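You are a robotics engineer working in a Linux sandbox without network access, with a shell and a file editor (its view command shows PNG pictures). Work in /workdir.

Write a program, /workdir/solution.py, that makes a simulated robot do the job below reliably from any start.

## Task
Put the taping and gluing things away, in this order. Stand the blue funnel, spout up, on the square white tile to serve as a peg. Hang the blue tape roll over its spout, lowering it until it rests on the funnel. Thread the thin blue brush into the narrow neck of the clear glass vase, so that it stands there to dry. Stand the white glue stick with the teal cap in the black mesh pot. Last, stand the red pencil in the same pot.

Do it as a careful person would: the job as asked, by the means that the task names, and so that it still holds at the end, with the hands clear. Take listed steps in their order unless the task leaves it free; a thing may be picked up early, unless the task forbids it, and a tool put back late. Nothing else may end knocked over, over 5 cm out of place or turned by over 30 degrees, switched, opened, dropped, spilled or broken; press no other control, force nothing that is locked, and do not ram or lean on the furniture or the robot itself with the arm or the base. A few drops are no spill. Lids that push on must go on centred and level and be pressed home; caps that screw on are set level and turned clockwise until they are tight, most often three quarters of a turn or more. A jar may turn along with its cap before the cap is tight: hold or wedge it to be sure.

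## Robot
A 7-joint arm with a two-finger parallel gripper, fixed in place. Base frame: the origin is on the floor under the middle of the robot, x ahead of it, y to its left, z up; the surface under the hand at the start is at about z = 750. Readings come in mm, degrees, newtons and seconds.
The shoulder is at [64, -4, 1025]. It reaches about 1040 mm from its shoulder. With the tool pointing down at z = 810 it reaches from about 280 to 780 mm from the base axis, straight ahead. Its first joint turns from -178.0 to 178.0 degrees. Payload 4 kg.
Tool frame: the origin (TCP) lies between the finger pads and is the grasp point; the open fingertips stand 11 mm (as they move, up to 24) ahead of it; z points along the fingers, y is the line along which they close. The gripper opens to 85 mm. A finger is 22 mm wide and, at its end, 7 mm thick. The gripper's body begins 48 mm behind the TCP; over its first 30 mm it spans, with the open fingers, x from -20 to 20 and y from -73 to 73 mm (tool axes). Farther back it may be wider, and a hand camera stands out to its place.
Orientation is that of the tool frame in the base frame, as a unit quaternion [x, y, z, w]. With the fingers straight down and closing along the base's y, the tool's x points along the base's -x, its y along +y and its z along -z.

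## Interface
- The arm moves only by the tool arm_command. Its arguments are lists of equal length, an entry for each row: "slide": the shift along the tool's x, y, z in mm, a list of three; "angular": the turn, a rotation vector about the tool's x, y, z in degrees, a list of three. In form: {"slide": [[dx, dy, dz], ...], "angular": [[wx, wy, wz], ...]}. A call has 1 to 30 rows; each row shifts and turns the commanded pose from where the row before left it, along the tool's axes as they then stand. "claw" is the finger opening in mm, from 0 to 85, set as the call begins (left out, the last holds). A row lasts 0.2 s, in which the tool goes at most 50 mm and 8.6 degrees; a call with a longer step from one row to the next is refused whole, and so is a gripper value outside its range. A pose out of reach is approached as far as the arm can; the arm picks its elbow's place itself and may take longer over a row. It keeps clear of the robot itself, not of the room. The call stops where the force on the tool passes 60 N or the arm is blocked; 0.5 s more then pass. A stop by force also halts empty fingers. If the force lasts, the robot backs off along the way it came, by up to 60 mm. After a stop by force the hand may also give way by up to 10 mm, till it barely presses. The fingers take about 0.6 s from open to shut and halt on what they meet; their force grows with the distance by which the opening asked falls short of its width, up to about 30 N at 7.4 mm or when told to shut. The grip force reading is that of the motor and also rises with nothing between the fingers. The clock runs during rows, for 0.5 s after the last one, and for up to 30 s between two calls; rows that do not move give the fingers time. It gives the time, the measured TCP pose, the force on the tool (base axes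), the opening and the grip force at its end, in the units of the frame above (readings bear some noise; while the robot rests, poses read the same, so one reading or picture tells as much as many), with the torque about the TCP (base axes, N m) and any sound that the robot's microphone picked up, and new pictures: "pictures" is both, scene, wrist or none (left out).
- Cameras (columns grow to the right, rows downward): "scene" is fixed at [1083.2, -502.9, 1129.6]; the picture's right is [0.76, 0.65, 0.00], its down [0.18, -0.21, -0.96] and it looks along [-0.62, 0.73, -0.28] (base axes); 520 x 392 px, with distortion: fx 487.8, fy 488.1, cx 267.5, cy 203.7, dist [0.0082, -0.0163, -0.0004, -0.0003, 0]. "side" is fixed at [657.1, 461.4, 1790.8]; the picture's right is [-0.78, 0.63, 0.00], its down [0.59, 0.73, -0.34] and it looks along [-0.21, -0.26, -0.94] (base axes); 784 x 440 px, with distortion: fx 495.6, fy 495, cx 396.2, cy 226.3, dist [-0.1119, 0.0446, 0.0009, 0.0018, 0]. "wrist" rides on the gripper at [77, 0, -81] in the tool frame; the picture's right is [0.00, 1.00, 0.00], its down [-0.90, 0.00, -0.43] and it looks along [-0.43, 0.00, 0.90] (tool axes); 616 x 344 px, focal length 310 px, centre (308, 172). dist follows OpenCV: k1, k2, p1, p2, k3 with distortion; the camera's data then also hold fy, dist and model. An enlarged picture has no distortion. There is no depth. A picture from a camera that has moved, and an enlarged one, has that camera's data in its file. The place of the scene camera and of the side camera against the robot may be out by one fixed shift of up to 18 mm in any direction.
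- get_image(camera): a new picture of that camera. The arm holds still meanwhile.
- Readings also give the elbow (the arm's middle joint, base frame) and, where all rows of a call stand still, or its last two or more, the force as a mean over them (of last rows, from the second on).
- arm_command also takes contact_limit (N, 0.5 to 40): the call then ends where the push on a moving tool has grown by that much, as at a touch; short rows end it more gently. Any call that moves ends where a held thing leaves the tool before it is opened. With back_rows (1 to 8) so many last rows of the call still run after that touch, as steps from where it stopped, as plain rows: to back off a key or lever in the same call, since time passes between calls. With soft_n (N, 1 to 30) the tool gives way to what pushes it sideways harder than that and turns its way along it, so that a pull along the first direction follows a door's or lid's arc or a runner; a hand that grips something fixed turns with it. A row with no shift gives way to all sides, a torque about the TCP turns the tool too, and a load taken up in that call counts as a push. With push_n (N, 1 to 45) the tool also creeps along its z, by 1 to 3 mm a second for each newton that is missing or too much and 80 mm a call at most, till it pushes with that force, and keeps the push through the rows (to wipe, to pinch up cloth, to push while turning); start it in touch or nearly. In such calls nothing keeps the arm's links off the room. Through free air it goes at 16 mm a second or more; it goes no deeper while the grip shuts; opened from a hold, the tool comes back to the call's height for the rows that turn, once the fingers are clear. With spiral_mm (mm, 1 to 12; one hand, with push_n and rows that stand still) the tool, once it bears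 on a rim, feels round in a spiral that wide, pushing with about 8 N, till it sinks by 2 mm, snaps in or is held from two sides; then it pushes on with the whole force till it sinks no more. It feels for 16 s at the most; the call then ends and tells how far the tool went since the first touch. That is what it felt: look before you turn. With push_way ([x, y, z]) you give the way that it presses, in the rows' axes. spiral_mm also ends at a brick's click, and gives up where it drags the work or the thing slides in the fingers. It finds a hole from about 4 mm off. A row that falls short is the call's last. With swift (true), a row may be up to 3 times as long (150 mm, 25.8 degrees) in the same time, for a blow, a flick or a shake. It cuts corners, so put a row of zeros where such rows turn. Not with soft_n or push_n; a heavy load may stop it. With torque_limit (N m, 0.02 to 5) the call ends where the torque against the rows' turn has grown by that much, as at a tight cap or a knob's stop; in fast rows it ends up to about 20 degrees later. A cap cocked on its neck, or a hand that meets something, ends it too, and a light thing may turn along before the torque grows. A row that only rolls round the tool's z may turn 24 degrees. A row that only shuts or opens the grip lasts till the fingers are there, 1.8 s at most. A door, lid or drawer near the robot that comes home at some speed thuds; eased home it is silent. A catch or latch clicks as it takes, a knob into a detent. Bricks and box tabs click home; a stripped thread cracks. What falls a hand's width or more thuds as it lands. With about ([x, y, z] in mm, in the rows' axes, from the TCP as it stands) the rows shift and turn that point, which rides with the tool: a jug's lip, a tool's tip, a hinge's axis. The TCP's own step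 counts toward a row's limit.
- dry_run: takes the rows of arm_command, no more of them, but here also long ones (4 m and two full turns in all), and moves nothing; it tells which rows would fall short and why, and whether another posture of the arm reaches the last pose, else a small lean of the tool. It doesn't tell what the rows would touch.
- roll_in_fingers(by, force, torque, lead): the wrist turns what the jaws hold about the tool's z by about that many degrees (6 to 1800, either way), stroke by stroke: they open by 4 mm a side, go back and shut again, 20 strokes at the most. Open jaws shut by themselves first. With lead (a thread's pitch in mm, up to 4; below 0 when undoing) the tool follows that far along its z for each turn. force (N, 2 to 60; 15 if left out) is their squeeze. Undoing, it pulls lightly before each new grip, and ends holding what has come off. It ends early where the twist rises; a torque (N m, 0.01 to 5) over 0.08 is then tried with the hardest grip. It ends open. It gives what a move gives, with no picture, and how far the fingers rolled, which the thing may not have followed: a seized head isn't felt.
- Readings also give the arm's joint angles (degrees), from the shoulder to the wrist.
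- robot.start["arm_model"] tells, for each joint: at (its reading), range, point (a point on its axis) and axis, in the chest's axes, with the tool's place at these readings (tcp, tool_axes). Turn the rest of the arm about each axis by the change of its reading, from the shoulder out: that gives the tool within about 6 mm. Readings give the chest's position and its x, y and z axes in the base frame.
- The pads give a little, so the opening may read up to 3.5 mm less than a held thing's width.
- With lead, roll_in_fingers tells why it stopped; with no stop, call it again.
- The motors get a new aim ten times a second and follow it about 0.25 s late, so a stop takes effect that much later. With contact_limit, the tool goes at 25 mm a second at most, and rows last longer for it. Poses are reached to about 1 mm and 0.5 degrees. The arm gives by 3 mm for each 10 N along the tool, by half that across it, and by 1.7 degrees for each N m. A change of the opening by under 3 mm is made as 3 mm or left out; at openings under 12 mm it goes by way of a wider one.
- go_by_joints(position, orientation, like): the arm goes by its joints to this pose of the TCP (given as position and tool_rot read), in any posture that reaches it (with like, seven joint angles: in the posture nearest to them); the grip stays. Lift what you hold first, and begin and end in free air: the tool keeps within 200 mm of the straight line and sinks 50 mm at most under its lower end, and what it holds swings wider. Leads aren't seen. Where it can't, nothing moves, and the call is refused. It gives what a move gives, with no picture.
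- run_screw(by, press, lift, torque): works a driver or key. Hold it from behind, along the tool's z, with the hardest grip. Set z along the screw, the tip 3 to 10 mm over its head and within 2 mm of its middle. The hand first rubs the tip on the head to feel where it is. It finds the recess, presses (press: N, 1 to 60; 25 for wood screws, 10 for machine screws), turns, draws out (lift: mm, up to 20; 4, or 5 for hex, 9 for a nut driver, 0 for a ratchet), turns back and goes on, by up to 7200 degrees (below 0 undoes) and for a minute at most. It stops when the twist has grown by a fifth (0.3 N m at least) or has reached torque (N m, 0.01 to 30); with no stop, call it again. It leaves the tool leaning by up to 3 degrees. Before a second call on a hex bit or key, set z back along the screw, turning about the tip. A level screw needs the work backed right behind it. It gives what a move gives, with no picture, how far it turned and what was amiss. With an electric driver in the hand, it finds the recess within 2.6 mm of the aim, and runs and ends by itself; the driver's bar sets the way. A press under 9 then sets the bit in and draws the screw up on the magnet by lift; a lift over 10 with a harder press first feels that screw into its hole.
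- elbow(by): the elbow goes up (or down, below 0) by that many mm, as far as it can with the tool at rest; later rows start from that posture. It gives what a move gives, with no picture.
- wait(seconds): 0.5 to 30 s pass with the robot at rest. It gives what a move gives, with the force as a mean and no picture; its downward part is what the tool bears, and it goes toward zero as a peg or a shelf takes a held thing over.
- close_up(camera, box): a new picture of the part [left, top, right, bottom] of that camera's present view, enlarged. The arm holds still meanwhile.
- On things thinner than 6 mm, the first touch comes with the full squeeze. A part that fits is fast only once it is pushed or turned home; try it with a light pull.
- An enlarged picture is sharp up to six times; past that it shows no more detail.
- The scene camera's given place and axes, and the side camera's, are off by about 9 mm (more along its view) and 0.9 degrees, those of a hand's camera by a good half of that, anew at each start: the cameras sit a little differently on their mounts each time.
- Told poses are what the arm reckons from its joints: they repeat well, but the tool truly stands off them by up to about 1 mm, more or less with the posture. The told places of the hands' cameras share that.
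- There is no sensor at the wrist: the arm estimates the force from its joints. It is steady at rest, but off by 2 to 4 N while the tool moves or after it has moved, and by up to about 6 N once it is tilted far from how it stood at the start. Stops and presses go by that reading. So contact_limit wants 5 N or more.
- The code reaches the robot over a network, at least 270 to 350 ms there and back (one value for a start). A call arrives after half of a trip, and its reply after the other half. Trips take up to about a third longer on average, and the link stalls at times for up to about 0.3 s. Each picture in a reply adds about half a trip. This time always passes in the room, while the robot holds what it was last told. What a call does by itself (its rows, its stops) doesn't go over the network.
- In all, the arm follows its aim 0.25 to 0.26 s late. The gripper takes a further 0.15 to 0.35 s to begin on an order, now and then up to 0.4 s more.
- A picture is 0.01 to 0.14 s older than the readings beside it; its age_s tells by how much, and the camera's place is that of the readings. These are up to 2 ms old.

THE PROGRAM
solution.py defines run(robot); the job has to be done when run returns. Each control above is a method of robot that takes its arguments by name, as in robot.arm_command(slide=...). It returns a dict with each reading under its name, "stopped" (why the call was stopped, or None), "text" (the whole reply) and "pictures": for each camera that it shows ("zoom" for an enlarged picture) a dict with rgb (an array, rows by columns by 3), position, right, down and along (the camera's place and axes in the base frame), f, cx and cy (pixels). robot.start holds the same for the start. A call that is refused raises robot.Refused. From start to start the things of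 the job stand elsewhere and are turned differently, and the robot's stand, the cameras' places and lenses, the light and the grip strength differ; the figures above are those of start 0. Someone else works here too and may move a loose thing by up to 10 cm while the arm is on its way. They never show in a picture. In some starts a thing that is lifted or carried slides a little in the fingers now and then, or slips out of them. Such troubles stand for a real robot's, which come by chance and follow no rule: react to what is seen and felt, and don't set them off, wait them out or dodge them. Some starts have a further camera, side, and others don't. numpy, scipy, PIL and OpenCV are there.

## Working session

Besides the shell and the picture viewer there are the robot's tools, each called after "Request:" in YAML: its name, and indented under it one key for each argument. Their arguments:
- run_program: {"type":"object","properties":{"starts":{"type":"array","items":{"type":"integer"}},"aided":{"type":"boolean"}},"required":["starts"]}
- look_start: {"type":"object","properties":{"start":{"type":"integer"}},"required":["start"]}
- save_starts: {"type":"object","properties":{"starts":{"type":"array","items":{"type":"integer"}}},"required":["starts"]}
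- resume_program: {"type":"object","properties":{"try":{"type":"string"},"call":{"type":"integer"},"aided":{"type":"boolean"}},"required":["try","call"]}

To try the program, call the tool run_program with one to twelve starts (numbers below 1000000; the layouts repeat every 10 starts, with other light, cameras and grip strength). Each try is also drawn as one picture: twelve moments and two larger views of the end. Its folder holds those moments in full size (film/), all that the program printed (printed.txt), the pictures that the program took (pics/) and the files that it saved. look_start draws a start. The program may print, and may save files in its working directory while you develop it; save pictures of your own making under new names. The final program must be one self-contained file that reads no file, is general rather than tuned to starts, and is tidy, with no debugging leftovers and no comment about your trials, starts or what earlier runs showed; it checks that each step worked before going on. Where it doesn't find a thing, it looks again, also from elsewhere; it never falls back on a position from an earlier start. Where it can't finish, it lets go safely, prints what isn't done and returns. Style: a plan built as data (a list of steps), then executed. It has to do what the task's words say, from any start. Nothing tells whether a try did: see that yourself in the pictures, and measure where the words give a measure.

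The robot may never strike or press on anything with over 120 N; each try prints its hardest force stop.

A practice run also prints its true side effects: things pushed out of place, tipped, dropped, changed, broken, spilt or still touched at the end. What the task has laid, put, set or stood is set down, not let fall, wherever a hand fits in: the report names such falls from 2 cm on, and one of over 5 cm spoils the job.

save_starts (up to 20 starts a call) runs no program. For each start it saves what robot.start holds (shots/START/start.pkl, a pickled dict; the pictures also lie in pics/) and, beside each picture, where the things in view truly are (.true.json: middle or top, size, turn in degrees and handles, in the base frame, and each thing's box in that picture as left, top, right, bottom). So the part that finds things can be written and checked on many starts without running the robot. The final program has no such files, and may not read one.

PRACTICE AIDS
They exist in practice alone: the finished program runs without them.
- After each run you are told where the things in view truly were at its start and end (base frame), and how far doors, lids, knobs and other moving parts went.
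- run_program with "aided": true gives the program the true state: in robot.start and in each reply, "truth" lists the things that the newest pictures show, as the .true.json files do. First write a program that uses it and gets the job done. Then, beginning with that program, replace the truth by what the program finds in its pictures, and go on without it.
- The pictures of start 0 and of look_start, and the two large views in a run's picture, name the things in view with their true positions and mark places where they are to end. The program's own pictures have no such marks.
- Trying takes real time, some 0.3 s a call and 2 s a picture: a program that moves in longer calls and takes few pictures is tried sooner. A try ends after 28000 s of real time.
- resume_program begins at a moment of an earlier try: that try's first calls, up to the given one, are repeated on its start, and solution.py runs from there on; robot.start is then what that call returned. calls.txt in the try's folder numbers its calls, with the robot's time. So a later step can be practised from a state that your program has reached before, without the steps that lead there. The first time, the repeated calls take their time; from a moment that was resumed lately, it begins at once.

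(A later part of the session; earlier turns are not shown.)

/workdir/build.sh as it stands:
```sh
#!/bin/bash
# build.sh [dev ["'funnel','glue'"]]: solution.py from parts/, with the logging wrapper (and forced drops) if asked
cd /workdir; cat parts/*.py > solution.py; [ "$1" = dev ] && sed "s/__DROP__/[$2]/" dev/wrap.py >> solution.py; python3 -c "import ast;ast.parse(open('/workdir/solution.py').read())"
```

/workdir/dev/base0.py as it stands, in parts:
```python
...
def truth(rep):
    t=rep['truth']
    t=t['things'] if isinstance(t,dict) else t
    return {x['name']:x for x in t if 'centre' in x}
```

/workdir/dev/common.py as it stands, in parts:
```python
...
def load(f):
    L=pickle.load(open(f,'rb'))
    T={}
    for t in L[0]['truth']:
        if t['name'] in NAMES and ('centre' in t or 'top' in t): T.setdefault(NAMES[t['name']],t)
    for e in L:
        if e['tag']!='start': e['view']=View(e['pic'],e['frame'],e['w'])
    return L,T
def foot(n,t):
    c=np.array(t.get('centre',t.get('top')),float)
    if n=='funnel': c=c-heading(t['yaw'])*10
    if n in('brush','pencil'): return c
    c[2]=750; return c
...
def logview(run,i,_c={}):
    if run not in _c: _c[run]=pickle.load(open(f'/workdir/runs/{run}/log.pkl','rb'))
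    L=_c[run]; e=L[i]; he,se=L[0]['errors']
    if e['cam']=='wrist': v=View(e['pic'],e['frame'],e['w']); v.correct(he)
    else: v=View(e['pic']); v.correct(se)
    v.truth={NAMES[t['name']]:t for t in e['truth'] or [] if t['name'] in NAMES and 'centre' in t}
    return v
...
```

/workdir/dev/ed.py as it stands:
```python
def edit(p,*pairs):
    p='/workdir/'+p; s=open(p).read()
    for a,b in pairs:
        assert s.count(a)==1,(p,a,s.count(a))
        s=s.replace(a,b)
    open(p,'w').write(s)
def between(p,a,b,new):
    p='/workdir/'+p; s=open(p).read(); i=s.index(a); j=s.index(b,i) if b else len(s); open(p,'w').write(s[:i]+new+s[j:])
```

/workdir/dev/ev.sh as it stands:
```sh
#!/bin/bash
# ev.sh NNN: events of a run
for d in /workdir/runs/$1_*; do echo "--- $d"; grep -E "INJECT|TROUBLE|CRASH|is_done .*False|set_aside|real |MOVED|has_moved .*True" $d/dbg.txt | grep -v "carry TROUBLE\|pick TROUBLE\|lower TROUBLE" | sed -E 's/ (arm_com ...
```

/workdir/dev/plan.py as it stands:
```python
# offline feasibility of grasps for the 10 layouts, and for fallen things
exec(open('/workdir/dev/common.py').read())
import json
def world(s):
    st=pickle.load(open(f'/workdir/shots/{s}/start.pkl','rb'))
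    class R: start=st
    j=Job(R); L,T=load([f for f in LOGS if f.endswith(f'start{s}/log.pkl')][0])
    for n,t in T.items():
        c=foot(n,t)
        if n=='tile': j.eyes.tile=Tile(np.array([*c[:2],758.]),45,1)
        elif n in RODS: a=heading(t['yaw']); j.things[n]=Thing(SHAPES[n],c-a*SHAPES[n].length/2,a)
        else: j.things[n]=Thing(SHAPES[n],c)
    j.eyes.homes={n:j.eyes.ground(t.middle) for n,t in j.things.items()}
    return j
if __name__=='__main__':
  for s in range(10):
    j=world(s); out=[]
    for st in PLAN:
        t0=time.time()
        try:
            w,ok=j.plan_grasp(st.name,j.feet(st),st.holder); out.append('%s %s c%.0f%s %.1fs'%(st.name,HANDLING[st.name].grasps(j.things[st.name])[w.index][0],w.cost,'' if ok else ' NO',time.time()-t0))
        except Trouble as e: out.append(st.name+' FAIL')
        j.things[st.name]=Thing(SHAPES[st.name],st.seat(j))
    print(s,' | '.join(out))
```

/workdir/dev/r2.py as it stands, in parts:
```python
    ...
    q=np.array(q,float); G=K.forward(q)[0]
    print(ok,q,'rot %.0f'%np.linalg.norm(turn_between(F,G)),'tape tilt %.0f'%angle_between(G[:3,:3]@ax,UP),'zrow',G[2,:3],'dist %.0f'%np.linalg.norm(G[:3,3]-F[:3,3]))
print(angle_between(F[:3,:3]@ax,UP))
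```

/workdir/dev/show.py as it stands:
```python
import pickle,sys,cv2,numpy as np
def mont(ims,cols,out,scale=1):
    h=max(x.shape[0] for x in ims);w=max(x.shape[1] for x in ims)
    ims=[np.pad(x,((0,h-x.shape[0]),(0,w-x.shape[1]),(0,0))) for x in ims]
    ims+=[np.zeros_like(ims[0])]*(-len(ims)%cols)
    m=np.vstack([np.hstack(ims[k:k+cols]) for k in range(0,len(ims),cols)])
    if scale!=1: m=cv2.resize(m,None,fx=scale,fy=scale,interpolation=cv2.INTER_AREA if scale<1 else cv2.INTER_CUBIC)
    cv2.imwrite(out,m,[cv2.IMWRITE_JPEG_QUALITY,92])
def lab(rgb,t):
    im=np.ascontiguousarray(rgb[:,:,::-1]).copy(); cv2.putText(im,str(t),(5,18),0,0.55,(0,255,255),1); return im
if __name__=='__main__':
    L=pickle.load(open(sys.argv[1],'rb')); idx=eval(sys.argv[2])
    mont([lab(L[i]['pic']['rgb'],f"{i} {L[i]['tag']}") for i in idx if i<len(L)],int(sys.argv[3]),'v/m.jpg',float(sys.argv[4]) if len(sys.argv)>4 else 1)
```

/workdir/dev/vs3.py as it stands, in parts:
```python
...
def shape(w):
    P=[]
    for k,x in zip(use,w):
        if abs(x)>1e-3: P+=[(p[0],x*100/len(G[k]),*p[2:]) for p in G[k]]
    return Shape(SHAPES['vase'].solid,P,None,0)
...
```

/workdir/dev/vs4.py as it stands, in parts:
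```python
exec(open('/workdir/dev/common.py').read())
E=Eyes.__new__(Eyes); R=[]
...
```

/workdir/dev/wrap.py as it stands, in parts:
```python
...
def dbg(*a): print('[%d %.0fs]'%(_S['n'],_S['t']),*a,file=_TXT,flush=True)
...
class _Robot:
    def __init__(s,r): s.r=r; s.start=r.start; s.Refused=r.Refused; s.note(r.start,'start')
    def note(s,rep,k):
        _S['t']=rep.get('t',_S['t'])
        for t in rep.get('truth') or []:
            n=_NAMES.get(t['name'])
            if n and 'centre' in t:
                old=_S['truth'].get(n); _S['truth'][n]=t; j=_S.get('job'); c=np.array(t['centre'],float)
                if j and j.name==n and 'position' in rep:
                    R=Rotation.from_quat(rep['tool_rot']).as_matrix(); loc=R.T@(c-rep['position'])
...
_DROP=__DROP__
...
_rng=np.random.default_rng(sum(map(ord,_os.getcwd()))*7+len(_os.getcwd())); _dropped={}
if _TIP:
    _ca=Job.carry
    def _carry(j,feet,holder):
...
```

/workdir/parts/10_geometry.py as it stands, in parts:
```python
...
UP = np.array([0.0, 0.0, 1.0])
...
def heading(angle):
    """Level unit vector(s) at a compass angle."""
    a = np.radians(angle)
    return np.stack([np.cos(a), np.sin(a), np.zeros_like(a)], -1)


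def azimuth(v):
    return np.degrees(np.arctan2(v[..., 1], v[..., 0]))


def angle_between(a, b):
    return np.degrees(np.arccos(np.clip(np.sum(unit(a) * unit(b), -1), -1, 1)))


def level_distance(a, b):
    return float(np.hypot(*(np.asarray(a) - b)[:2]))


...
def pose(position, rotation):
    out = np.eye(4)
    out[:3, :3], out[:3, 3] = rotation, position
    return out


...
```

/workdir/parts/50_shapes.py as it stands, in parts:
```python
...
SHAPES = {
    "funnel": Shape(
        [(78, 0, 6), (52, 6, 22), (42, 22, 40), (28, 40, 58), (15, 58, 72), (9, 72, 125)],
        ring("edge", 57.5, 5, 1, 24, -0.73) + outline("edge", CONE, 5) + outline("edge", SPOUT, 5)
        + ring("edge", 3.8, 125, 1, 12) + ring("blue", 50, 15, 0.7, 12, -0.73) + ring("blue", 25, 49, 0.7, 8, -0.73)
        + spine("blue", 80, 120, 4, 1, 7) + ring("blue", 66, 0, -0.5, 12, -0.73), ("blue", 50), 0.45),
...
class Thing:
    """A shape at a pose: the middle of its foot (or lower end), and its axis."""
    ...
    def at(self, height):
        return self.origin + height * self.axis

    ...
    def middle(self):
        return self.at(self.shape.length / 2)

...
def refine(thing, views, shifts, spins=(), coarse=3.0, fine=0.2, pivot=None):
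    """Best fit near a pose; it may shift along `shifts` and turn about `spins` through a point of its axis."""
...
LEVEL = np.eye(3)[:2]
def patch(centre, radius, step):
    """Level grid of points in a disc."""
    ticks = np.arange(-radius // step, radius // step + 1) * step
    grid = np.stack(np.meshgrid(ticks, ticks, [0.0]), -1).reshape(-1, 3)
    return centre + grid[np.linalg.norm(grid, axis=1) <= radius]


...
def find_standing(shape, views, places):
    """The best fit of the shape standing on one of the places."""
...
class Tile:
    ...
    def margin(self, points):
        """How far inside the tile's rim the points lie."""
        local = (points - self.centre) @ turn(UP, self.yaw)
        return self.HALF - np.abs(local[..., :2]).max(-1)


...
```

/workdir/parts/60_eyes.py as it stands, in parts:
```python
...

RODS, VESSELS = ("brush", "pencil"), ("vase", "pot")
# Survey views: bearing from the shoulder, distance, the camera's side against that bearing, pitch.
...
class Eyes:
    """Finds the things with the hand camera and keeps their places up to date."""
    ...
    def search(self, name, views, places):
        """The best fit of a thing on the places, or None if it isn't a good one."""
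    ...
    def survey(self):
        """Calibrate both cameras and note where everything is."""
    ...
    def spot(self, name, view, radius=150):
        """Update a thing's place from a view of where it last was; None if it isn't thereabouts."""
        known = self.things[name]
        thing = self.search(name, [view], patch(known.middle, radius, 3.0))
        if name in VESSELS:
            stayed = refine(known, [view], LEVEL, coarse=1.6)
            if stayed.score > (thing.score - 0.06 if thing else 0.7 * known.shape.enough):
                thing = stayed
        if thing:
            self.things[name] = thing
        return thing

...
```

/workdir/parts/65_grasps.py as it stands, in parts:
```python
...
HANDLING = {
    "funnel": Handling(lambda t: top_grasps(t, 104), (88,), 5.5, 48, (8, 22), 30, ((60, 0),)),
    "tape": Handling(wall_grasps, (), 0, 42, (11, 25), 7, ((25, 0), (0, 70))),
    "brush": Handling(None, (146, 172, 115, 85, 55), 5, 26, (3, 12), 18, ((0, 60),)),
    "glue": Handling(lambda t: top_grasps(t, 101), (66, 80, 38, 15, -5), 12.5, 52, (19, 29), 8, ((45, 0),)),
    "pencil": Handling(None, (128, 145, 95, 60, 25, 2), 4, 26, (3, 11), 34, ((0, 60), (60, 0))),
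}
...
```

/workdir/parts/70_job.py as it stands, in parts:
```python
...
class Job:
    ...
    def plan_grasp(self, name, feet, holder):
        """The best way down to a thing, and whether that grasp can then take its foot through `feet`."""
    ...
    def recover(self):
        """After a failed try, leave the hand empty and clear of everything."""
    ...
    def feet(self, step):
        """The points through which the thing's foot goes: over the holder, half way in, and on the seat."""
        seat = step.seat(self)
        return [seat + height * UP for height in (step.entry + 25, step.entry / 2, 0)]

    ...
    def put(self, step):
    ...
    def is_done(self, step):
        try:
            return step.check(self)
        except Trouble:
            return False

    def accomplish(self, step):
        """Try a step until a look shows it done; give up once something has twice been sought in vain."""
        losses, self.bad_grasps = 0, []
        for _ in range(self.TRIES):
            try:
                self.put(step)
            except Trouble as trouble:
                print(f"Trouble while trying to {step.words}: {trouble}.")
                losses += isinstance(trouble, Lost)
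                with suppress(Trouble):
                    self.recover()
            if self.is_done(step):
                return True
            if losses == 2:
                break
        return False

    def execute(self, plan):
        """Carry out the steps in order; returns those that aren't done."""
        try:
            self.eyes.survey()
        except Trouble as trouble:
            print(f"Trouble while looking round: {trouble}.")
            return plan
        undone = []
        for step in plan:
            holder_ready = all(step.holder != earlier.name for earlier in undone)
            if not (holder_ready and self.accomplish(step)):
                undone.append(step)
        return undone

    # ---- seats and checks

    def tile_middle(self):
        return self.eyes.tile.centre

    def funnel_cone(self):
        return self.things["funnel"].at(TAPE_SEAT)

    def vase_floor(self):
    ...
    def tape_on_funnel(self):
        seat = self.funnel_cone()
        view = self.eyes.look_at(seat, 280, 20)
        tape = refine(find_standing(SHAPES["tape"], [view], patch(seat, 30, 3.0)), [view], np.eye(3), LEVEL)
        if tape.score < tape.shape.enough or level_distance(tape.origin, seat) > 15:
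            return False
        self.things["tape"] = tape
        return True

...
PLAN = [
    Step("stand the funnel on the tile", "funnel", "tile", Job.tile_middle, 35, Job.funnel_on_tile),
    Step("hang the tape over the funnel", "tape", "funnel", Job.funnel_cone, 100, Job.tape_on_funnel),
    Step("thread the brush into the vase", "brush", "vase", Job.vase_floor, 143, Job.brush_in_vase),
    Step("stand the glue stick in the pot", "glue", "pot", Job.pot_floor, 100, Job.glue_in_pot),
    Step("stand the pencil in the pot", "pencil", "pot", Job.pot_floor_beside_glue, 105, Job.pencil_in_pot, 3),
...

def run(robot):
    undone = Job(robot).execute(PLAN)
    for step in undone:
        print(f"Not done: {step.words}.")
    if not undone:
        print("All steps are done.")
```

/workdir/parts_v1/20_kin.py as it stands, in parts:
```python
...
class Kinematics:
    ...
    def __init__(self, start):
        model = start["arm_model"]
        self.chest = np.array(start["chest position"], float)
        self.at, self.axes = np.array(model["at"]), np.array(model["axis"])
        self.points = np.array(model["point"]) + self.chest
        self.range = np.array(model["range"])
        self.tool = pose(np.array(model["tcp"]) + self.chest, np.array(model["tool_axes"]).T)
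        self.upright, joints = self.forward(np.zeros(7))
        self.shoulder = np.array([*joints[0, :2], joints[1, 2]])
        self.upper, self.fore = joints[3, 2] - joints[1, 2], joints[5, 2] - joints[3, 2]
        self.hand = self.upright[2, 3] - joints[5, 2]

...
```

```bash
cd /workdir; dev/ev.sh 016 26 | grep -v "put TROUBLE it slipped"
```

```text
--- /workdir/runs/016_start11
[39 92s]    MOVED funnel [365.0, 644.0, 812.0] -> [404.0, 599.0, 812.0] tilt 0
[41 93s] has_moved funnel -> True 
[52 115s]    INJECT tip funnel [255.2 508.3 947.2]
[56 121s]    MOVED funnel [-126.0, 913.0, 27.0] -> [-132.0, 902.0, 25.0] tilt 113
[207 322s] is_done  -> False funnel TRUE [-132.0, 902.0, 25.0] yaw -149.0 tilt 113 pic40
[357 514s] put TROUBLE the funnel can't be found
[508 708s] is_done  -> False funnel TRUE [-132.0, 902.0, 25.0] yaw -149.0 tilt 113 pic75
[656 899s] put TROUBLE the funnel can't be found
[805 1092s] is_done  -> False funnel TRUE [-132.0, 902.0, 25.0] yaw -149.0 tilt 113 pic110
[822 1135s]    INJECT drop brush [639.8 191.6 965.5]
[833 1155s] is_done  -> False brush TRUE [598.0, 374.0, 757.0] yaw 101.0 tilt 72 pic116
[860 1204s]    INJECT drop brush [ 539.   312.  1156.1]
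[870 1220s] is_done  -> False brush TRUE [463.0, 485.0, 754.0] yaw -82.0 tilt 90 pic124
[889 1259s] put TROUBLE the fingers missed the brush
[897 1275s] is_done  -> False brush TRUE [462.0, 486.0, 754.0] yaw -83.0 tilt 72 pic132
[945 1374s]    INJECT drop glue [527.3 134.9 911.4]
[955 1389s] is_done  -> False glue TRUE [545.0, 204.0, 763.0] yaw -175.0 tilt 90 pic147
[981 1443s] set_aside  -> None 
[993 1468s]    INJECT drop glue [722.9  80.5 788. ]
[1003 1485s] is_done  -> False glue TRUE [717.0, 48.0, 763.0] yaw 165.0 tilt 90 pic158
[1024 1528s] set_aside  -> None 
--- /workdir/runs/016_start13
[44 99s]    INJECT tip funnel [545.1 517.8 939.5]
[79 180s] is_done  -> False funnel TRUE [651.0, 473.0, 816.0] yaw 117.0 tilt 3 pic30
[94 206s] has_moved funnel -> True 
[140 288s]    INJECT drop tape [386.3 254.1 872.7]
[148 299s] is_done  -> False tape TRUE [383.0, 306.0, 767.0] yaw -48.0 tilt 5 pic46
[165 326s]    MOVED tape [383.0, 306.0, 767.0] -> [381.0, 310.0, 768.0] tilt 5
[166 328s]    INJECT drop tape [346.9 278.3 851. ]
[173 338s] is_done  -> False tape TRUE [368.0, 284.0, 767.0] yaw -59.0 tilt 5 pic53
[186 359s]    MOVED tape [368.0, 284.0, 767.0] -> [364.0, 287.0, 768.0] tilt 5
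[220 419s]    INJECT drop brush [772.1 185.7 906.6]
[230 437s] is_done  -> False brush TRUE [742.0, 215.0, 755.0] yaw -44.0 tilt 18 pic67
[252 475s]    INJECT drop brush [771.4 184.9 835.9]
[262 492s] is_done  -> False brush TRUE [729.0, 214.0, 755.0] yaw -44.0 tilt 36 pic75
[317 599s]    INJECT drop glue [ 735.  -141.9 1009.1]
[339 634s]    INJECT drop pencil [673.7  85.9 833.5]
[349 651s] is_done  -> False pencil TRUE [634.0, 65.0, 754.0] yaw 5.0 tilt 36 pic96
[382 721s]    MOVED pencil [707.0, -150.0, 836.0] -> [717.0, -147.0, 827.0] tilt 119
[389 734s] real 789 s cpu 115
--- /workdir/runs/016_start16
[45 102s]    INJECT tip funnel [195.9 463.4 947.7]
[61 126s] is_done  -> False funnel TRUE [268.0, 432.0, 820.0] yaw 76.0 tilt 0 pic24
[103 185s]    MOVED tape [373.0, 331.0, 775.0] -> [368.0, 340.0, 762.0] tilt 0
[108 194s] is_done  -> False tape TRUE [368.0, 340.0, 762.0] yaw -17.0 tilt 0 pic37
[130 226s]    INJECT drop tape [210.5 418.9 873. ]
[131 228s]    MOVED funnel [211.0, 476.0, 820.0] -> [210.0, 472.0, 820.0] tilt 0
[155 269s]    INJECT drop brush [605.6 268.1 982.4]
[166 287s] is_done  -> False brush TRUE [611.0, 288.0, 755.0] yaw 97.0 tilt 36 pic51
[196 342s]    INJECT drop brush [ 536.3  235.7 1038.1]
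[240 414s]    INJECT drop glue [433.2  97.1 944.9]
[241 416s]    MOVED pencil [484.0, 53.0, 754.0] -> [439.0, -8.0, 171.0] tilt 100
[242 418s]    MOVED pencil [439.0, -8.0, 171.0] -> [536.0, -95.0, 4.0] tilt 72
[251 431s] is_done  -> False glue TRUE [487.0, 35.0, 762.0] yaw 142.0 tilt 90 pic74
[273 477s]    INJECT drop glue [511.4  65.8 835. ]
[275 481s] set_aside TROUBLE it slipped out of the fingers
[282 493s] is_done  -> False glue TRUE [470.0, 20.0, 762.0] yaw 136.0 tilt 90 pic82
[302 533s] set_aside  -> None 
[321 570s] set_aside  -> None 
[491 782s] put TROUBLE the pencil can't be found
[500 804s] is_done  -> False pencil TRUE [536.0, -95.0, 4.0] yaw -36.0 tilt 72 pic114
--- /workdir/runs/016_start18
[45 110s]    INJECT tip funnel [238.1 404.3 948.3]
[62 143s] is_done  -> False funnel TRUE [186.0, 457.0, 820.0] yaw 10.0 tilt 0 pic23
[102 213s]    MOVED tape [402.0, 287.0, 762.0] -> [402.0, 291.0, 763.0] tilt 1
[104 217s]    INJECT drop tape [359.7 383.4 947.7]
[105 219s]    MOVED funnel [254.0, 436.0, 820.0] -> [251.0, 438.0, 820.0] tilt 0
[111 227s] is_done  -> False tape TRUE [365.0, 327.0, 762.0] yaw -41.0 tilt 180 pic36
[128 256s]    MOVED tape [365.0, 327.0, 762.0] -> [364.0, 330.0, 763.0] tilt 180
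[129 258s]    INJECT drop tape [335.9 292.  851.6]
[137 270s] is_done  -> False tape TRUE [338.0, 331.0, 767.0] yaw -41.0 tilt 175 pic43
[153 298s]    MOVED tape [338.0, 331.0, 767.0] -> [336.0, 337.0, 768.0] tilt 174
[189 372s]    INJECT drop brush [ 561.4  178.9 1114.4]
[220 419s]    INJECT drop glue [704.9 -69.6 932.6]
[247 478s]    INJECT drop pencil [ 664.4  -80.2 1206.3]
[257 494s] real 522 s cpu 76
```

```bash
cd /workdir && python3 - <<'EOF'
import pickle
st=pickle.load(open('shots/5/start.pkl','rb'))
exec(open('dev/ed.py').read())
edit('dev/wrap.py',("    def __init__(s,r): s.r=r; s.start=r.start; s.Refused=r.Refused; s.note(r.start,'start')\n",
"""    def __init__(s,r):
        s.r=r; s.start=dict(r.start); s.Refused=r.Refused
        if 'scene' not in (s.start.get('pictures') or {}):
            f=pose(s.start['position'],Rotation.from_quat(s.start['tool_rot']).as_matrix())
            s.start.update(r.arm_command(slide=[(f[:3,:3].T@UP*20).tolist()]*5,angular=[[0,0,0]]*5,claw=85,pictures='both'))
            s.start.setdefault('arm_model',%r); s.start.setdefault('chest position',%r)
        s.note(s.start,'start')
"""%(st['arm_model'],st['chest position'])))
EOF
./build.sh dev; sed -n 38,46p runs/007_start5/calls.txt; grep -m3 "search funnel" <(tail -n +40 runs/007_start5/dbg.txt) | cut -c1-150
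```

```text
38 86.9 s arm_command
39 88.5 s arm_command
40 90.0 s arm_command
41 92.5 s arm_command
42 94.4 s arm_command
43 96.2 s arm_command
44 97.7 s arm_command
45 98.1 s get_image
46 100.9 s arm_command
[88 188s] search funnel -> None  TRUE [453.0, 572.0, 775.0] yaw 79.0 tilt 113 pic34
[91 193s] search funnel -> None  TRUE [453.0, 572.0, 775.0] yaw 79.0 tilt 113 pic35
[93 195s] search funnel -> None  TRUE [453.0, 572.0, 775.0] yaw 79.0 tilt 113 pic36
```

Request:
resume_program:
  try: "007_start5"
  call: 42
  aided: true

```text
start 5: the program ran to its end; ended at 524 s after 213 calls; force stops 0; side effects: none; picture: runs/017_start5/film.png
truly, at the start (base frame, mm): funnel middle [439.0, 495.0, 812.0], turned 115.0 degrees; ceramic tile top [247.0, 361.0, 758.0], turned -45.0 degrees; masking tape middle [332.0, 156.0, 762.0], turned -158.0 degrees; glue brush middle [590.0, 103.0, 755.0], turned 142.0 degrees; bud vase middle [472.0, 236.0, 825.0], turned -41.0 degrees; glue stick middle [489.0, 23.0, 798.0], turned 174.0 degrees; pen pot middle [723.0, -226.0, 799.0], turned -78.0 degrees; pencil middle [652.0, -143.0, 754.0], turned 64.0 degrees
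truly, at the end (base frame, mm): funnel middle [262.0, 361.0, 820.0], turned 13.0 degrees; ceramic tile top [245.0, 359.0, 758.0], turned -45.0 degrees; masking tape middle [251.0, 356.0, 804.0], turned -131.0 degrees; glue brush middle [471.0, 235.0, 875.0], turned 106.0 degrees; bud vase middle [472.0, 236.0, 825.0], turned -41.0 degrees; glue stick middle [722.0, -226.0, 802.0], turned 110.0 degrees; pen pot middle [722.0, -226.0, 799.0], turned -79.0 degrees; pencil middle [690.0, -228.0, 840.0], turned -175.0 degrees; petal tray middle [884.0, -318.0, 759.0], turned -45.0 degrees
truly, parts that move: lighter trigger slides from 0 (shut) to 8 (open) mm: -0 at the start, -0 to -0 on the way, -0 at the end
Trouble while trying to stand the pencil in the pot: it slipped out of the fingers.
All steps are done.
```

```bash
cd /workdir; sed -n '/== funnel/,/== tape/p' runs/017_start5/dbg.txt | cut -c1-210 | head -30; dev/ev.sh 017
```

```text
[25 134s] == funnel
[28 171s] locate_tile  -> Tile(centre=array([245.9, 360.2, 758. ]), yaw=45, score=0.6995698809623718) 
[30 175s] search funnel -> o[403.4 596.2 802.9] ax(-33,tilt 112.4) s0.66 [451.7 564.5 779.1] TRUE [453.0, 572.0, 775.0] yaw 79.0 tilt 113 pic16
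[30 175s] plan_grasp funnel tile -> . Way#37 F[488.3 538.1 849. ] z[-38.  34. -86.] q[ 38.  68.   0.  35. -30.  84. -65.] c28 True
[33 188s] grip 48 -> 48.5 
[34 188s] search funnel -> o[400.8 598.1 802.9] ax(-34,tilt 112.4) s0.65 [448.9 566.  779.1] TRUE [453.0, 572.0, 775.0] yaw 79.0 tilt 113 pic17
[34 188s] has_moved funnel -> False 
[37 197s] lower F[485.3 539.5 775.4] z[-37.  34. -86.] -> 0.9 force [-1.0, -0.7, 1.8]
[38 197s] search funnel -> None  TRUE [453.0, 572.0, 775.0] yaw 79.0 tilt 113 pic18
[38 197s] has_moved funnel -> None 
[39 202s] grip 0 -> 16.8 
[41 204s] pick funnel tile -> True held o[-103.3    0.    30.1] ax[ 99.1   0.  -13.2] s0.65 mid[447.  564.8 838.8] tilt 112.3 w16.8 TRUE [451.0, 571.0, 834.0] yaw 77.0 tilt 113 pic18
[44 212s] carry tile -> None F[232.9 368.3 923.7] z[ 85. -50. -13.] q[ 109.   61.   16.   88.   44.   95. -148.]
[46 212s] measure_hold  -> True held o[-104.9    0.    18.5] ax[ 99.5   0.  -10.2] s0.65 mid[238.1 364.8 879.7] tilt 1.9 w16.8 TRUE [254.0, 363.0, 882.0] yaw 12.0 tilt 1 pic20
[49 221s]    STOP arm_command stopped in row 15: the force on the tool changed by as much as was asked; the commanded pose now lies on the row's line, as far along as the tool got [239.0, 363.7, 862.2] [-1.1, -
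[49 221s] lower F[239.3 364.  855.3] z[ 86. -50. -10.] -> 6.9 force [-1.1, -1.4, 3.8]
[50 222s] grip 46.8 -> 46.8 
[52 226s] grip 85 -> 85.2 
[52 226s] put  -> None 
[54 229s] search funnel -> o[249.8 357.2 758. ] ax(0,tilt 0.0) s0.61 [249.8 357.2 820.5] TRUE [260.0, 359.0, 820.0] yaw 12.0 tilt 0 pic21
[56 231s] locate_tile  -> Tile(centre=array([243.9, 358.2, 758. ]), yaw=45, score=0.7023091912269592) 
[56 231s] is_done  -> True funnel TRUE [260.0, 359.0, 820.0] yaw 12.0 tilt 0 pic22
[56 231s] == tape
--- /workdir/runs/017_start5
[78 267s]    MOVED funnel [260.0, 359.0, 820.0] -> [263.0, 361.0, 820.0] tilt 0
[167 438s] put TROUBLE it slipped out of the fingers
[175 452s] is_done  -> False pencil TRUE [652.0, -145.0, 754.0] yaw 63.0 tilt 36 pic54
[212 524s] real 526 s cpu 71
```

```bash
cd /workdir && cat > /tmp/t.py <<'EOF'
exec(open('/workdir/dev/common.py').read())
import re
E=Eyes.__new__(Eyes); E.base=np.array([60,0,750.])
for f in sorted(glob.glob('runs/01[3467]*/dbg.txt')):
    run=f.split('/')[-2]; txt=open(f).read()
    m=re.search(r'is_done  -> True tape .* pic(\d+)',txt)
    if not m: continue
    v=logview(run,int(m[1])); o=foot('funnel',v.truth['funnel']); E.tile=Tile(np.array([*o[:2],758]),45,1)
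    t=E.search('funnel',[v],patch(o,150,3.0)); s=find_standing(SHAPES['funnel'],[v],patch(o+8*UP,30,3.))
    print(run,'%.2f err %.1f'%(s.score,level_distance(s.origin,o)),t and '%.2f %.1f tilt %.0f'%(t.score,level_distance(t.origin,o),angle_between(t.axis,UP)),'tape tilt',v.truth['tape']['tilt'])
    logview.__defaults__[0].clear()
EOF
python3 /tmp/t.py; grep -h -B3 "is_done" runs/01[67]*/dbg.txt | grep -A1 find_inside | grep -v "^--" | paste - - | sed -E 's/.*(s-?[0-9]\.[0-9]+).*is_done  -> ([A-Za-z]+ [a-z]+).*/\2 \1/' | sort | tr '\n' ';'
```

```text
013_start2 0.42 err 1.9 None tape tilt 0
013_start4 0.45 err 1.8 0.45 1.8 tilt 0 tape tilt 5
013_start5 0.45 err 0.6 None tape tilt 0
013_start6 0.48 err 0.8 0.48 0.8 tilt 0 tape tilt 2
013_start7 0.45 err 0.2 None tape tilt 1
013_start8 0.49 err 1.3 0.49 1.3 tilt 0 tape tilt 1
014_start0 0.43 err 0.8 None tape tilt 0
014_start1 0.48 err 1.3 0.48 1.3 tilt 0 tape tilt 10
014_start3 0.45 err 1.0 0.45 1.0 tilt 0 tape tilt 1
014_start9 0.43 err 1.0 None tape tilt 8
016_start13 0.44 err 0.8 None tape tilt 1
016_start16 0.45 err 0.2 None tape tilt 0
016_start18 0.44 err 0.6 None tape tilt 180
017_start5 0.44 err 1.2 None tape tilt 4
False brush s0.02;False brush s0.03;False brush s0.03;False brush s0.04;False brush s0.06;False brush s0.06;False glue s0.09;False glue s0.12;False glue s0.12;False glue s0.13;False pencil s0.07;False pencil s0.07;False pencil s0.08;False pencil s0.08;False pencil s0.09;False pencil s0.09;True brush s0.40;True brush s0.49;True brush s0.61;True brush s0.62;True brush s0.64;True glue s0.55;True glue s0.56;True glue s0.59;True glue s0.61;True glue s0.62;True pencil s0.47;True pencil s0.51;True pencil s0.58;True pencil s0.66;
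```

```bash
cd /workdir && cat > /tmp/e.py <<'EOF'
exec(open('dev/ed.py').read())
edit('parts/60_eyes.py',('RODS, VESSELS = ("brush", "pencil"), ("vase", "pot")','RODS, HOLDERS = ("brush", "pencil"), ("funnel", "vase", "pot")'),("if name in VESSELS:","if name in HOLDERS:"))
between('parts/70_job.py','    def accomplish(','    # ---- seats and checks','''    def accomplish(self, step):
        """Try a step until a look shows it done; give up once something has twice been sought in vain."""
        losses = 0
        for _ in range(self.TRIES):
            try:
                self.put(step)
            except Trouble as trouble:
                print(f"Trouble while trying to {step.words}: {trouble}.")
                losses += isinstance(trouble, Lost)
                with suppress(Trouble):
                    self.recover()
            if self.is_done(step):
                return True
            needed = step_for(step.holder)
            if losses == 2 or needed and not (self.is_done(needed) or self.accomplish(needed)):
                break
        return False

    def execute(self):
        """Carry out the steps in order and look them over once more; returns those that are done."""
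        self.eyes.survey()
        done = []
        for step in PLAN:
            if step_for(step.holder) in (None, *done) and self.accomplish(step):
                done.append(step)
        return [step for step in done if step is PLAN[-1] or self.is_done(step)]

''')
between('parts/70_job.py','def run(robot):',None,'''def step_for(name):
    """The step that puts this thing in its place, if there is one."""
    return next((step for step in PLAN if step.name == name), None)


def run(robot):
    done = []
    try:
        done = Job(robot).execute()
    except Trouble as trouble:
        print(f"Trouble while looking round: {trouble}.")
    for step in PLAN:
        print(f"{'Done' if step in done else 'NOT done'}: {step.words}.")
''')
edit('parts/70_job.py',("level_distance(tape.origin, seat) > 15:","level_distance(tape.origin, seat) > 25:"))
EOF
python3 /tmp/e.py; cat > dev/rand.py <<'EOF'
# feasibility on made-up layouts like the given ones
__name__='x'; exec(open('/workdir/dev/plan.py').read())
import copy
W=[world(s) for s in range(10)]
def pts(t): return np.array([t.at(h) for h in np.linspace(0,t.shape.length,12)]) if not t.upright else t.origin[None]+3*UP
def gap(a,b): return (np.linalg.norm((pts(a)[:,None]-pts(b))[...,:2],axis=-1).min()-min(a.shape.radius,58)-min(b.shape.radius,58))
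N=list(SHAPES)
if len(sys.argv)<2:
  for n in N: P=np.array([w.things[n].middle for w in W]); print(n,'r',np.round(np.sort(np.hypot(P[:,0],P[:,1]))),'mingap',np.round(np.sort([min(gap(w.things[n],w.things[m]) for m in N if m!=n) for w in W]))[:4])
  sys.exit()
rng=np.random.default_rng(int(sys.argv[1])); cnt={}
for k in range(int(sys.argv[2])):
    j=world(k%10)
    for n in N:
        t=j.things[n]
        for _ in range(200):
            c=t.middle+[*rng.uniform(-70,70,2),0]; a=heading(rng.uniform(0,360)) if n in RODS else UP
            u=Thing(t.shape,c-a*t.shape.length/2,a)
            if np.hypot(*c[:2])<860 and min(gap(u,j.things[m]) for m in N if m!=n)>20 and j.eyes.tile.margin(pts(u)).max()<-t.shape.radius: j.things[n]=u; break
    for st in PLAN:
        t=j.things[st.name]; msg=None
        try:
            w,ok=j.plan_grasp(st.name,j.feet(st),st.holder)
            if not ok or w.cost>120: msg='ok=%s c%.0f'%(ok,w.cost)
        except Trouble as e: msg='FAIL'
        if msg: print(k,st.name,msg,'at',t.middle[:2].round(),'yaw %.0f'%azimuth(t.axis),'seat',st.seat(j)[:2].round(),'gap %.0f'%min(gap(t,j.things[m]) for m in N if m!=st.name),flush=True)
        j.things[st.name]=Thing(SHAPES[st.name],st.seat(j))
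EOF
python3 dev/rand.py; (OMP_NUM_THREADS=1 python3 dev/rand.py 1 50 > /tmp/r1 & OMP_NUM_THREADS=1 python3 dev/rand.py 2 50 > /tmp/r2; wait); cat /tmp/r1 /tmp/r2
```

```text
funnel r [656. 658. 673. 689. 701. 704. 723. 744. 755. 768.] mingap [ 84. 131. 147. 149.]
tape r [367. 368. 421. 430. 451. 485. 494. 512. 530. 584.] mingap [28. 29. 30. 37.]
vase r [528. 579. 592. 603. 605. 614. 622. 622. 632. 746.] mingap [29. 30. 30. 38.]
pot r [531. 654. 664. 707. 743. 749. 757. 773. 800. 841.] mingap [23. 26. 29. 46.]
glue r [369. 374. 456. 490. 543. 544. 560. 623. 640. 665.] mingap [28. 37. 38. 43.]
brush r [599. 706. 712. 725. 754. 777. 778. 786. 810. 826.] mingap [13. 23. 30. 46.]
pencil r [487. 542. 585. 591. 602. 630. 667. 674. 684. 753.] mingap [13. 26. 29. 39.]
9 brush ok=False c303 at [764. 217.] yaw 56 seat [698. 291.] gap 34
38 brush ok=False c309 at [841. 149.] yaw -0 seat [554. 144.] gap 50
47 brush ok=False c330 at [848. -31.] yaw -128 seat [640. 101.] gap 39
5 pencil ok=False c308 at [ 659. -173.] yaw 38 seat [ 742. -176.] gap 28
12 pencil ok=False c304 at [815.  82.] yaw 47 seat [ 720. -118.] gap 96
18 brush ok=False c306 at [741. 138.] yaw 134 seat [614. 266.] gap 24
29 brush ok=False c307 at [828. 126.] yaw 5 seat [653. 241.] gap 98
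49 brush ok=False c310 at [828. 196.] yaw -15 seat [666. 275.] gap 34
```

```bash
cd /workdir && cat > /tmp/e.py <<'EOF'
exec(open('dev/ed.py').read())
edit('parts/65_grasps.py',("5, 26, (3, 12)","5, 26, (2, 12)"),("4, 26, (3, 11)","4, 26, (2, 11)"))
edit('dev/wrap.py',("if _TIP:\n","""_pg=Job.plan_grasp
def _plan(j,name,*a):
    if name+'?' in _DROP:
        _DROP.remove(name+'?'); t=j.things[name]; h=HANDLING[name]
        for b in [h.bare[0],*_rng.permutation(h.bare[1:])[:len(h.bare)-2]]: j.bad_grasps+=[t.at(b+d) for d in (0,11,22)]
    return _pg(j,name,*a)
Job.plan_grasp=_plan
if _TIP:
"""))
EOF
python3 /tmp/e.py; ./build.sh dev "'brush?','pencil?','funnel','funnel'"
```

```text
(no output)
```

Request:
run_program:
  starts: [19,10,14]
  aided: true

```text
start 19: the program ran to its end; ended at 716 s after 360 calls; force stops 0; side effects: none; picture: runs/018_start19/film.png
truly, at the start (base frame, mm): funnel middle [452.0, 577.0, 812.0], turned 46.0 degrees; ceramic tile top [283.0, 467.0, 758.0], turned -45.0 degrees; masking tape middle [364.0, 267.0, 762.0], turned 23.0 degrees; glue brush middle [812.0, 154.0, 755.0], turned -74.0 degrees; bud vase middle [694.0, 275.0, 825.0], turned -153.0 degrees; glue stick middle [627.0, 130.0, 798.0], turned 26.0 degrees; pen pot middle [800.0, -7.0, 799.0], turned 52.0 degrees; pencil middle [602.0, 21.0, 754.0], turned 118.0 degrees; ceramic tile middle [283.0, 467.0, 754.0], turned -45.0 degrees
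truly, at the end (base frame, mm): funnel middle [292.0, 466.0, 820.0], turned 6.0 degrees; ceramic tile top [283.0, 467.0, 758.0], turned -45.0 degrees; masking tape middle [282.0, 465.0, 805.0], turned 51.0 degrees; glue brush middle [693.0, 275.0, 875.0], turned 0.0 degrees; bud vase middle [694.0, 275.0, 825.0], turned -153.0 degrees; glue stick middle [799.0, -6.0, 802.0], turned -6.0 degrees; pen pot middle [800.0, -7.0, 799.0], turned 52.0 degrees; pencil middle [805.0, -28.0, 828.0], turned -33.0 degrees; small ball iron middle [849.0, 256.0, 763.0], turned -40.0 degrees; silk petal middle [815.0, 342.0, 759.0], its own corners [[789.0, 344.0, 757.0], [812.0, 314.0, 757.0], [839.0, 351.0, 761.0], [813.0, 365.0, 757.0]], 100% lying open; silk petal middle [810.0, 343.0, 756.0], its own corners [[784.0, 346.0, 756.0], [812.0, 314.0, 756.0], [839.0, 344.0, 757.0], [813.0, 370.0, 756.0]], 100% lying open; silk petal middle [864.0, 332.0, 757.0], its own corners [[840.0, 327.0, 758.0], [855.0, 307.0, 757.0], [889.0, 331.0, 757.0], [855.0, 363.0, 760.0]], 100% lying open; silk petal middle [840.0, 352.0, 756.0], its own corners [[816.0, 351.0, 756.0], [838.0, 326.0, 756.0], [861.0, 348.0, 757.0], [847.0, 382.0, 757.0]], 100% lying open; petal tray middle [919.0, -212.0, 759.0], turned -45.0 degrees; long lighter middle [1035.0, -22.0, 760.0], turned -45.0 degrees
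truly, parts that move: lighter trigger slides from 0 (shut) to 8 (open) mm: -0 at the start, -0 to -0 on the way, -0 at the end
Trouble while trying to thread the brush into the vase: it slipped out of the fingers.
Trouble while trying to thread the brush into the vase: it slipped out of the fingers.
Trouble while trying to thread the brush into the vase: the fingers missed the brush.
Trouble while trying to stand the glue stick in the pot: it slipped out of the fingers.
Done: stand the funnel on the tile.
Done: hang the tape over the funnel.
Done: thread the brush into the vase.
Done: stand the glue stick in the pot.
Done: stand the pencil in the pot.

start 10: the program ran to its end; ended at 575 s after 291 calls; force stops 0; side effects: none; picture: runs/018_start10/film.png
truly, at the start (base frame, mm): funnel middle [381.0, 562.0, 812.0], turned -136.0 degrees; ceramic tile top [283.0, 396.0, 758.0], turned -45.0 degrees; masking tape middle [385.0, 191.0, 762.0], turned 20.0 degrees; glue brush middle [786.0, 10.0, 755.0], turned -105.0 degrees; bud vase middle [589.0, 200.0, 825.0], turned 64.0 degrees; glue stick middle [444.0, 103.0, 798.0], turned -77.0 degrees; pen pot middle [749.0, -190.0, 799.0], turned 47.0 degrees; pencil middle [590.0, 34.0, 754.0], turned 6.0 degrees; dish of fabric glue middle [557.0, 345.0, 756.0], turned -45.0 degrees; brooch plate middle [617.0, 285.0, 751.0], turned -45.0 degrees; ceramic tile middle [283.0, 396.0, 754.0], turned -45.0 degrees
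truly, at the end (base frame, mm): funnel middle [276.0, 396.0, 820.0], turned 175.0 degrees; ceramic tile top [283.0, 396.0, 758.0], turned -45.0 degrees; masking tape middle [285.0, 396.0, 804.0], turned 14.0 degrees; glue brush middle [590.0, 200.0, 875.0], turned 98.0 degrees; bud vase middle [589.0, 200.0, 825.0], turned 64.0 degrees; glue stick middle [748.0, -190.0, 802.0], turned -63.0 degrees; pen pot middle [749.0, -190.0, 799.0], turned 47.0 degrees; pencil middle [717.0, -186.0, 840.0], turned -174.0 degrees; petal tray middle [919.0, -282.0, 759.0], turned -45.0 degrees
truly, parts that move: lighter trigger slides from 0 (shut) to 8 (open) mm: -0 at the start, -0 to -0 on the way, -0 at the end
Trouble while trying to stand the glue stick in the pot: it slipped out of the fingers.
Done: stand the funnel on the tile.
Done: hang the tape over the funnel.
Done: thread the brush into the vase.
Done: stand the glue stick in the pot.
Done: stand the pencil in the pot.

start 14: the program ran to its end; ended at 1327 s after 650 calls; force stops 1, the hardest at 60 N; side effects: none; picture: runs/018_start14/film.png
truly, at the start (base frame, mm): funnel middle [411.0, 521.0, 812.0], turned -109.0 degrees; ceramic tile top [247.0, 361.0, 758.0], turned -45.0 degrees; masking tape middle [322.0, 178.0, 762.0], turned 42.0 degrees; glue brush middle [725.0, 8.0, 755.0], turned 145.0 degrees; bud vase middle [602.0, 157.0, 825.0], turned 179.0 degrees; glue stick middle [363.0, 91.0, 798.0], turned 129.0 degrees; pen pot middle [530.0, -26.0, 799.0], turned -7.0 degrees; pencil middle [680.0, -77.0, 754.0], turned 171.0 degrees; dish of fabric glue middle [522.0, 310.0, 756.0], turned -45.0 degrees; brooch plate middle [582.0, 250.0, 751.0], turned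 -45.0 degrees; petal pattern middle [580.0, 366.0, 751.0], its own corners [[548.0, 357.0, 751.0], [584.0, 337.0, 751.0], [608.0, 367.0, 751.0], [578.0, 396.0, 751.0]], 100% lying open; black petal pattern middle [582.0, 366.0, 750.0], its own corners [[555.0, 365.0, 750.0], [585.0, 336.0, 750.0], [610.0, 361.0, 750.0], [581.0, 397.0, 750.0]], 100% lying open
truly, at the end (base frame, mm): funnel middle [249.0, 352.0, 820.0], turned -89.0 degrees; ceramic tile top [247.0, 361.0, 758.0], turned -45.0 degrees; masking tape middle [249.0, 363.0, 804.0], turned 20.0 degrees; glue brush middle [602.0, 157.0, 875.0], turned 89.0 degrees; bud vase middle [602.0, 156.0, 825.0], turned 179.0 degrees; glue stick middle [530.0, -26.0, 802.0], turned 75.0 degrees; pen pot middle [530.0, -26.0, 799.0], turned -7.0 degrees; pencil middle [500.0, -39.0, 840.0], turned -165.0 degrees; brooch plate middle [582.0, 250.0, 751.0], turned -45.0 degrees; dish of fabric glue middle [522.0, 310.0, 756.0], turned -45.0 degrees
Trouble while trying to stand the funnel on the tile: it slipped out of the fingers.
Trouble while trying to stand the pencil in the pot: the fingers can't get around the pencil.
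Trouble while trying to stand the pencil in the pot: the fingers can't get around the pencil.
Trouble while trying to stand the pencil in the pot: the fingers can't get around the pencil.
Trouble while trying to stand the pencil in the pot: the fingers can't get around the pencil.
Done: stand the funnel on the tile.
Done: hang the tape over the funnel.
Done: thread the brush into the vase.
Done: stand the glue stick in the pot.
Done: stand the pencil in the pot.
```

```bash
cd /workdir; sed -n '/== pencil/,$p' runs/018_start14/dbg.txt | sed 's/the commanded pose.*\(one\|got\)//' | cut -c1-175 | sed -n '1,34p'; grep -n "STOP" runs/018_start14/dbg.txt | grep -v "as was asked" | cut -c1-300
```

```text
[199 366s] == pencil
[201 370s] search pot -> o[529.4 -26.  750. ] ax(0,tilt 0.0) s0.54 [529.4 -26.  799. ] TRUE [530.0, -26.0, 799.0] yaw -7.0 tilt 0 pic62
[203 373s] search pencil -> o[764.7 -90.7 754. ] ax(171,tilt 90.0) s0.67 [677.8 -76.9 754. ] TRUE [680.0, -77.0, 754.0] yaw 171.0 tilt 0 pic63
[203 373s] plan_grasp pencil pot -> . Way#308 F[694.6 -79.6 846. ] z[   0.    0. -100.] q[-25.  64. -50.  54.  45.  78. 156.] c309 False
[206 385s] grip 26 -> 26.4 
[207 385s] search pencil -> o[765.9 -90.6 754. ] ax(171,tilt 90.0) s0.70 [679.1 -76.5 754. ] TRUE [680.0, -77.0, 754.0] yaw 171.0 tilt 0 pic64
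[207 385s] has_moved pencil -> False 
[210 392s] lower F[695.8 -79.2 772.5] z[   0.    0. -100.] -> 1.1 force [0.7, -1.3, 3.2]
[211 392s] search pencil -> o[580.6 -58.7 754. ] ax(-11,tilt 90.0) s0.62 [667.  -75.8 754. ] TRUE [680.0, -77.0, 754.0] yaw 171.0 tilt 0 pic65
[211 392s] has_moved pencil -> True 
[213 398s] grip 85 -> 85.2 
[216 404s] search pencil -> o[765.5 -90.2 754. ] ax(171,tilt 90.0) s0.75 [678.7 -75.7 754. ] TRUE [680.0, -77.0, 754.0] yaw 171.0 tilt 0 pic66
[216 404s] plan_grasp pencil pot -> . Way#308 F[695.4 -78.5 846. ] z[   0.    0. -100.] q[-24.  64. -50.  54.  45.  78. 156.] c307 False
[219 413s] grip 26 -> 25.6 
[220 413s] search pencil -> o[766.4 -90.9 754. ] ax(171,tilt 90.0) s0.70 [679.5 -76.8 754. ] TRUE [680.0, -77.0, 754.0] yaw 171.0 tilt 0 pic67
[220 413s] has_moved pencil -> False 
[224 421s] lower F[696.3 -79.5 772.5] z[   0.    0. -100.] -> 1.0 force [-0.6, -1.4, 4.0]
[225 421s] search pencil -> o[581. -59. 754.] ax(-11,tilt 90.0) s0.61 [667.4 -75.7 754. ] TRUE [680.0, -77.0, 754.0] yaw 171.0 tilt 0 pic68
[225 421s] has_moved pencil -> True 
[227 427s] grip 85 -> 84.8 
[230 433s] search pencil -> o[765.9 -90.2 754. ] ax(171,tilt 90.0) s0.74 [679.2 -75.7 754. ] TRUE [680.0, -77.0, 754.0] yaw 171.0 tilt 0 pic69
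[230 433s] plan_grasp pencil pot -> . Way#308 F[695.9 -78.5 846. ] z[   0.    0. -100.] q[-24.  64. -50.  54.  45.  78. 156.] c307 False
[233 443s] grip 26 -> 26.4 
[234 443s] search pencil -> o[766.1 -90.9 754. ] ax(171,tilt 90.0) s0.70 [679.3 -76.7 754. ] TRUE [680.0, -77.0, 754.0] yaw 171.0 tilt 0 pic70
[234 443s] has_moved pencil -> False 
[237 449s] lower F[696.  -79.5 772.5] z[   0.    0. -100.] -> 1.2 force [0.3, -2.4, 3.3]
[238 449s] search pencil -> o[581.1 -59.  754. ] ax(-11,tilt 90.0) s0.62 [667.5 -75.7 754. ] TRUE [680.0, -77.0, 754.0] yaw 171.0 tilt 0 pic71
[238 449s] has_moved pencil -> True 
[240 454s] grip 85 -> 84.8 
[243 460s] search pencil -> o[765.7 -90.5 754. ] ax(171,tilt 90.0) s0.75 [678.9 -76.  754. ] TRUE [680.0, -77.0, 754.0] yaw 171.0 tilt 0 pic72
[243 460s] plan_grasp pencil pot -> . Way#308 F[695.6 -78.8 846. ] z[   0.    0. -100.] q[-24.  64. -50.  54.  45.  78. 156.] c307 False
[246 470s] grip 26 -> 26.4 
[247 470s] search pencil -> o[766.2 -90.8 754. ] ax(171,tilt 90.0) s0.70 [679.4 -76.7 754. ] TRUE [680.0, -77.0, 754.0] yaw 171.0 tilt 0 pic73
[247 470s] has_moved pencil -> False 
451:[610 1240s]    STOP arm_command stopped in row 1: the force on the tool passed its limit at 60 N (the readings are from after the stop); the commanded pose is now the measured one [278.9, 154.3, 776.1] [-0.2, -1.4, 0.4] 6.8
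```

```bash
cd /workdir && sed -n '443,457p' runs/018_start14/dbg.txt | sed 's/the commanded pose.*\(one\|got\)//' | cut -c1-230; grep -B7 "fingers missed" runs/018_start19/dbg.txt | head -9 | sed 's/the commanded pose.*\(one\|got\)//' | cut -c1-200; cat > /tmp/t.py <<'EOF'
exec(open('/workdir/dev/common.py').read())
v=logview('018_start14',65); k=Thing(SHAPES['pencil'],np.array([765.9,-90.6,754]),heading(171))
s=refine(k,[v],LEVEL,[UP],coarse=1.6); print(s.origin,s.score)
EOF
python3 /tmp/t.py
```

```text
[602 1224s] search pencil -> o[398.2 223.9 754. ] ax(-150,tilt 90.0) s0.72 [322.3 179.3 754. ] TRUE [323.0, 179.0, 754.0] yaw -149.0 tilt 9 pic157
[602 1224s] plan_grasp pencil pot -> . Way#7 F[280.6 154.7 847. ] z[ -9.  -5. -99.] q[ 14.  21. -25. 129.  13.  39. 162.] c22 True
[604 1231s] grip 26 -> 26.4 
[605 1231s] search pencil -> o[396.5 224.1 754. ] ax(-149,tilt 90.0) s0.68 [321.1 178.8 754. ] TRUE [323.0, 179.0, 754.0] yaw -149.0 tilt 9 pic158
[605 1231s] has_moved pencil -> False 
[608 1238s] lower F[279.5 153.9 773.5] z[ -9.  -5. -99.] -> 1.2 force [-1.6, -0.8, 4.1]
[609 1238s] search pencil -> None  TRUE [323.0, 179.0, 754.0] yaw -149.0 tilt 9 pic159
[609 1238s] has_moved pencil -> None 
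[610 1240s]    STOP arm_command stopped in row 1: the force on the tool passed its limit at 60 N (the readings are from after the stop);  [278.9, 154.3, 776.1] [-0.2, -1.4, 0.4] 6.8
[610 1240s] grip 0 -> 6.8 
[611 1242s] pick pencil pot -> True held o[-138.3    0.     7.6] ax[99.4  0.  10.5] s0.68 mid[320.6 179.7 814.3] tilt 90.0 w6.8 TRUE [322.0, 180.0, 814.0] yaw -149.0 tilt 18 pic159
[614 1257s] carry pot -> None F[ 496.9  -18.  1019.8] z[ 50. -86.  11.] q[  42.   50.    1.  120. -100.  -97.   10.]
[615 1257s] seen_shift o[528.8 -25.8 750. ] ax(0,tilt 0.0) s0.50 60 -> o[528.4 -26.  751. ] ax(0,tilt 0.0) s0.55 shift [-0.4 -0.2  1. ] pic160
[615 1257s] still_there pot -> True 
[617 1257s] measure_hold  -> True held o[-138.3    0.     7.6] ax[99.4  0.  10.5] s0.68 mid[508.3 -37.1 971.2] tilt 0.4 w6.8 TRUE [509.0, -37.0, 971.0] yaw -169.0 tilt 90 pic162
[170 335s] has_moved brush -> False 
[171 337s]    MOVED brush [364.0, 264.0, 755.0] -> [371.0, 262.0, 755.0] tilt 29 arm_command tcp [355.0, 222.6, 816.6]
[172 340s]    MOVED brush [371.0, 262.0, 755.0] -> [427.0, 250.0, 755.0] tilt 36 arm_command tcp [355.0, 222.6, 779.8]
[173 342s] lower F[355.3 222.6 772.4] z[   0.    0. -100.] -> 1.4 force [1.0, -0.2, 3.4]
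[174 342s] search brush -> None  TRUE [427.0, 250.0, 755.0] yaw -80.0 tilt 36 pic50
[174 342s] has_moved brush -> None 
[175 346s] grip 0 -> 0.0 
[175 346s] pick TROUBLE the fingers missed the brush
[175 346s] put TROUBLE the fingers missed the brush
[762.14 -94.35 754.  ] 0.6132564580462887
```

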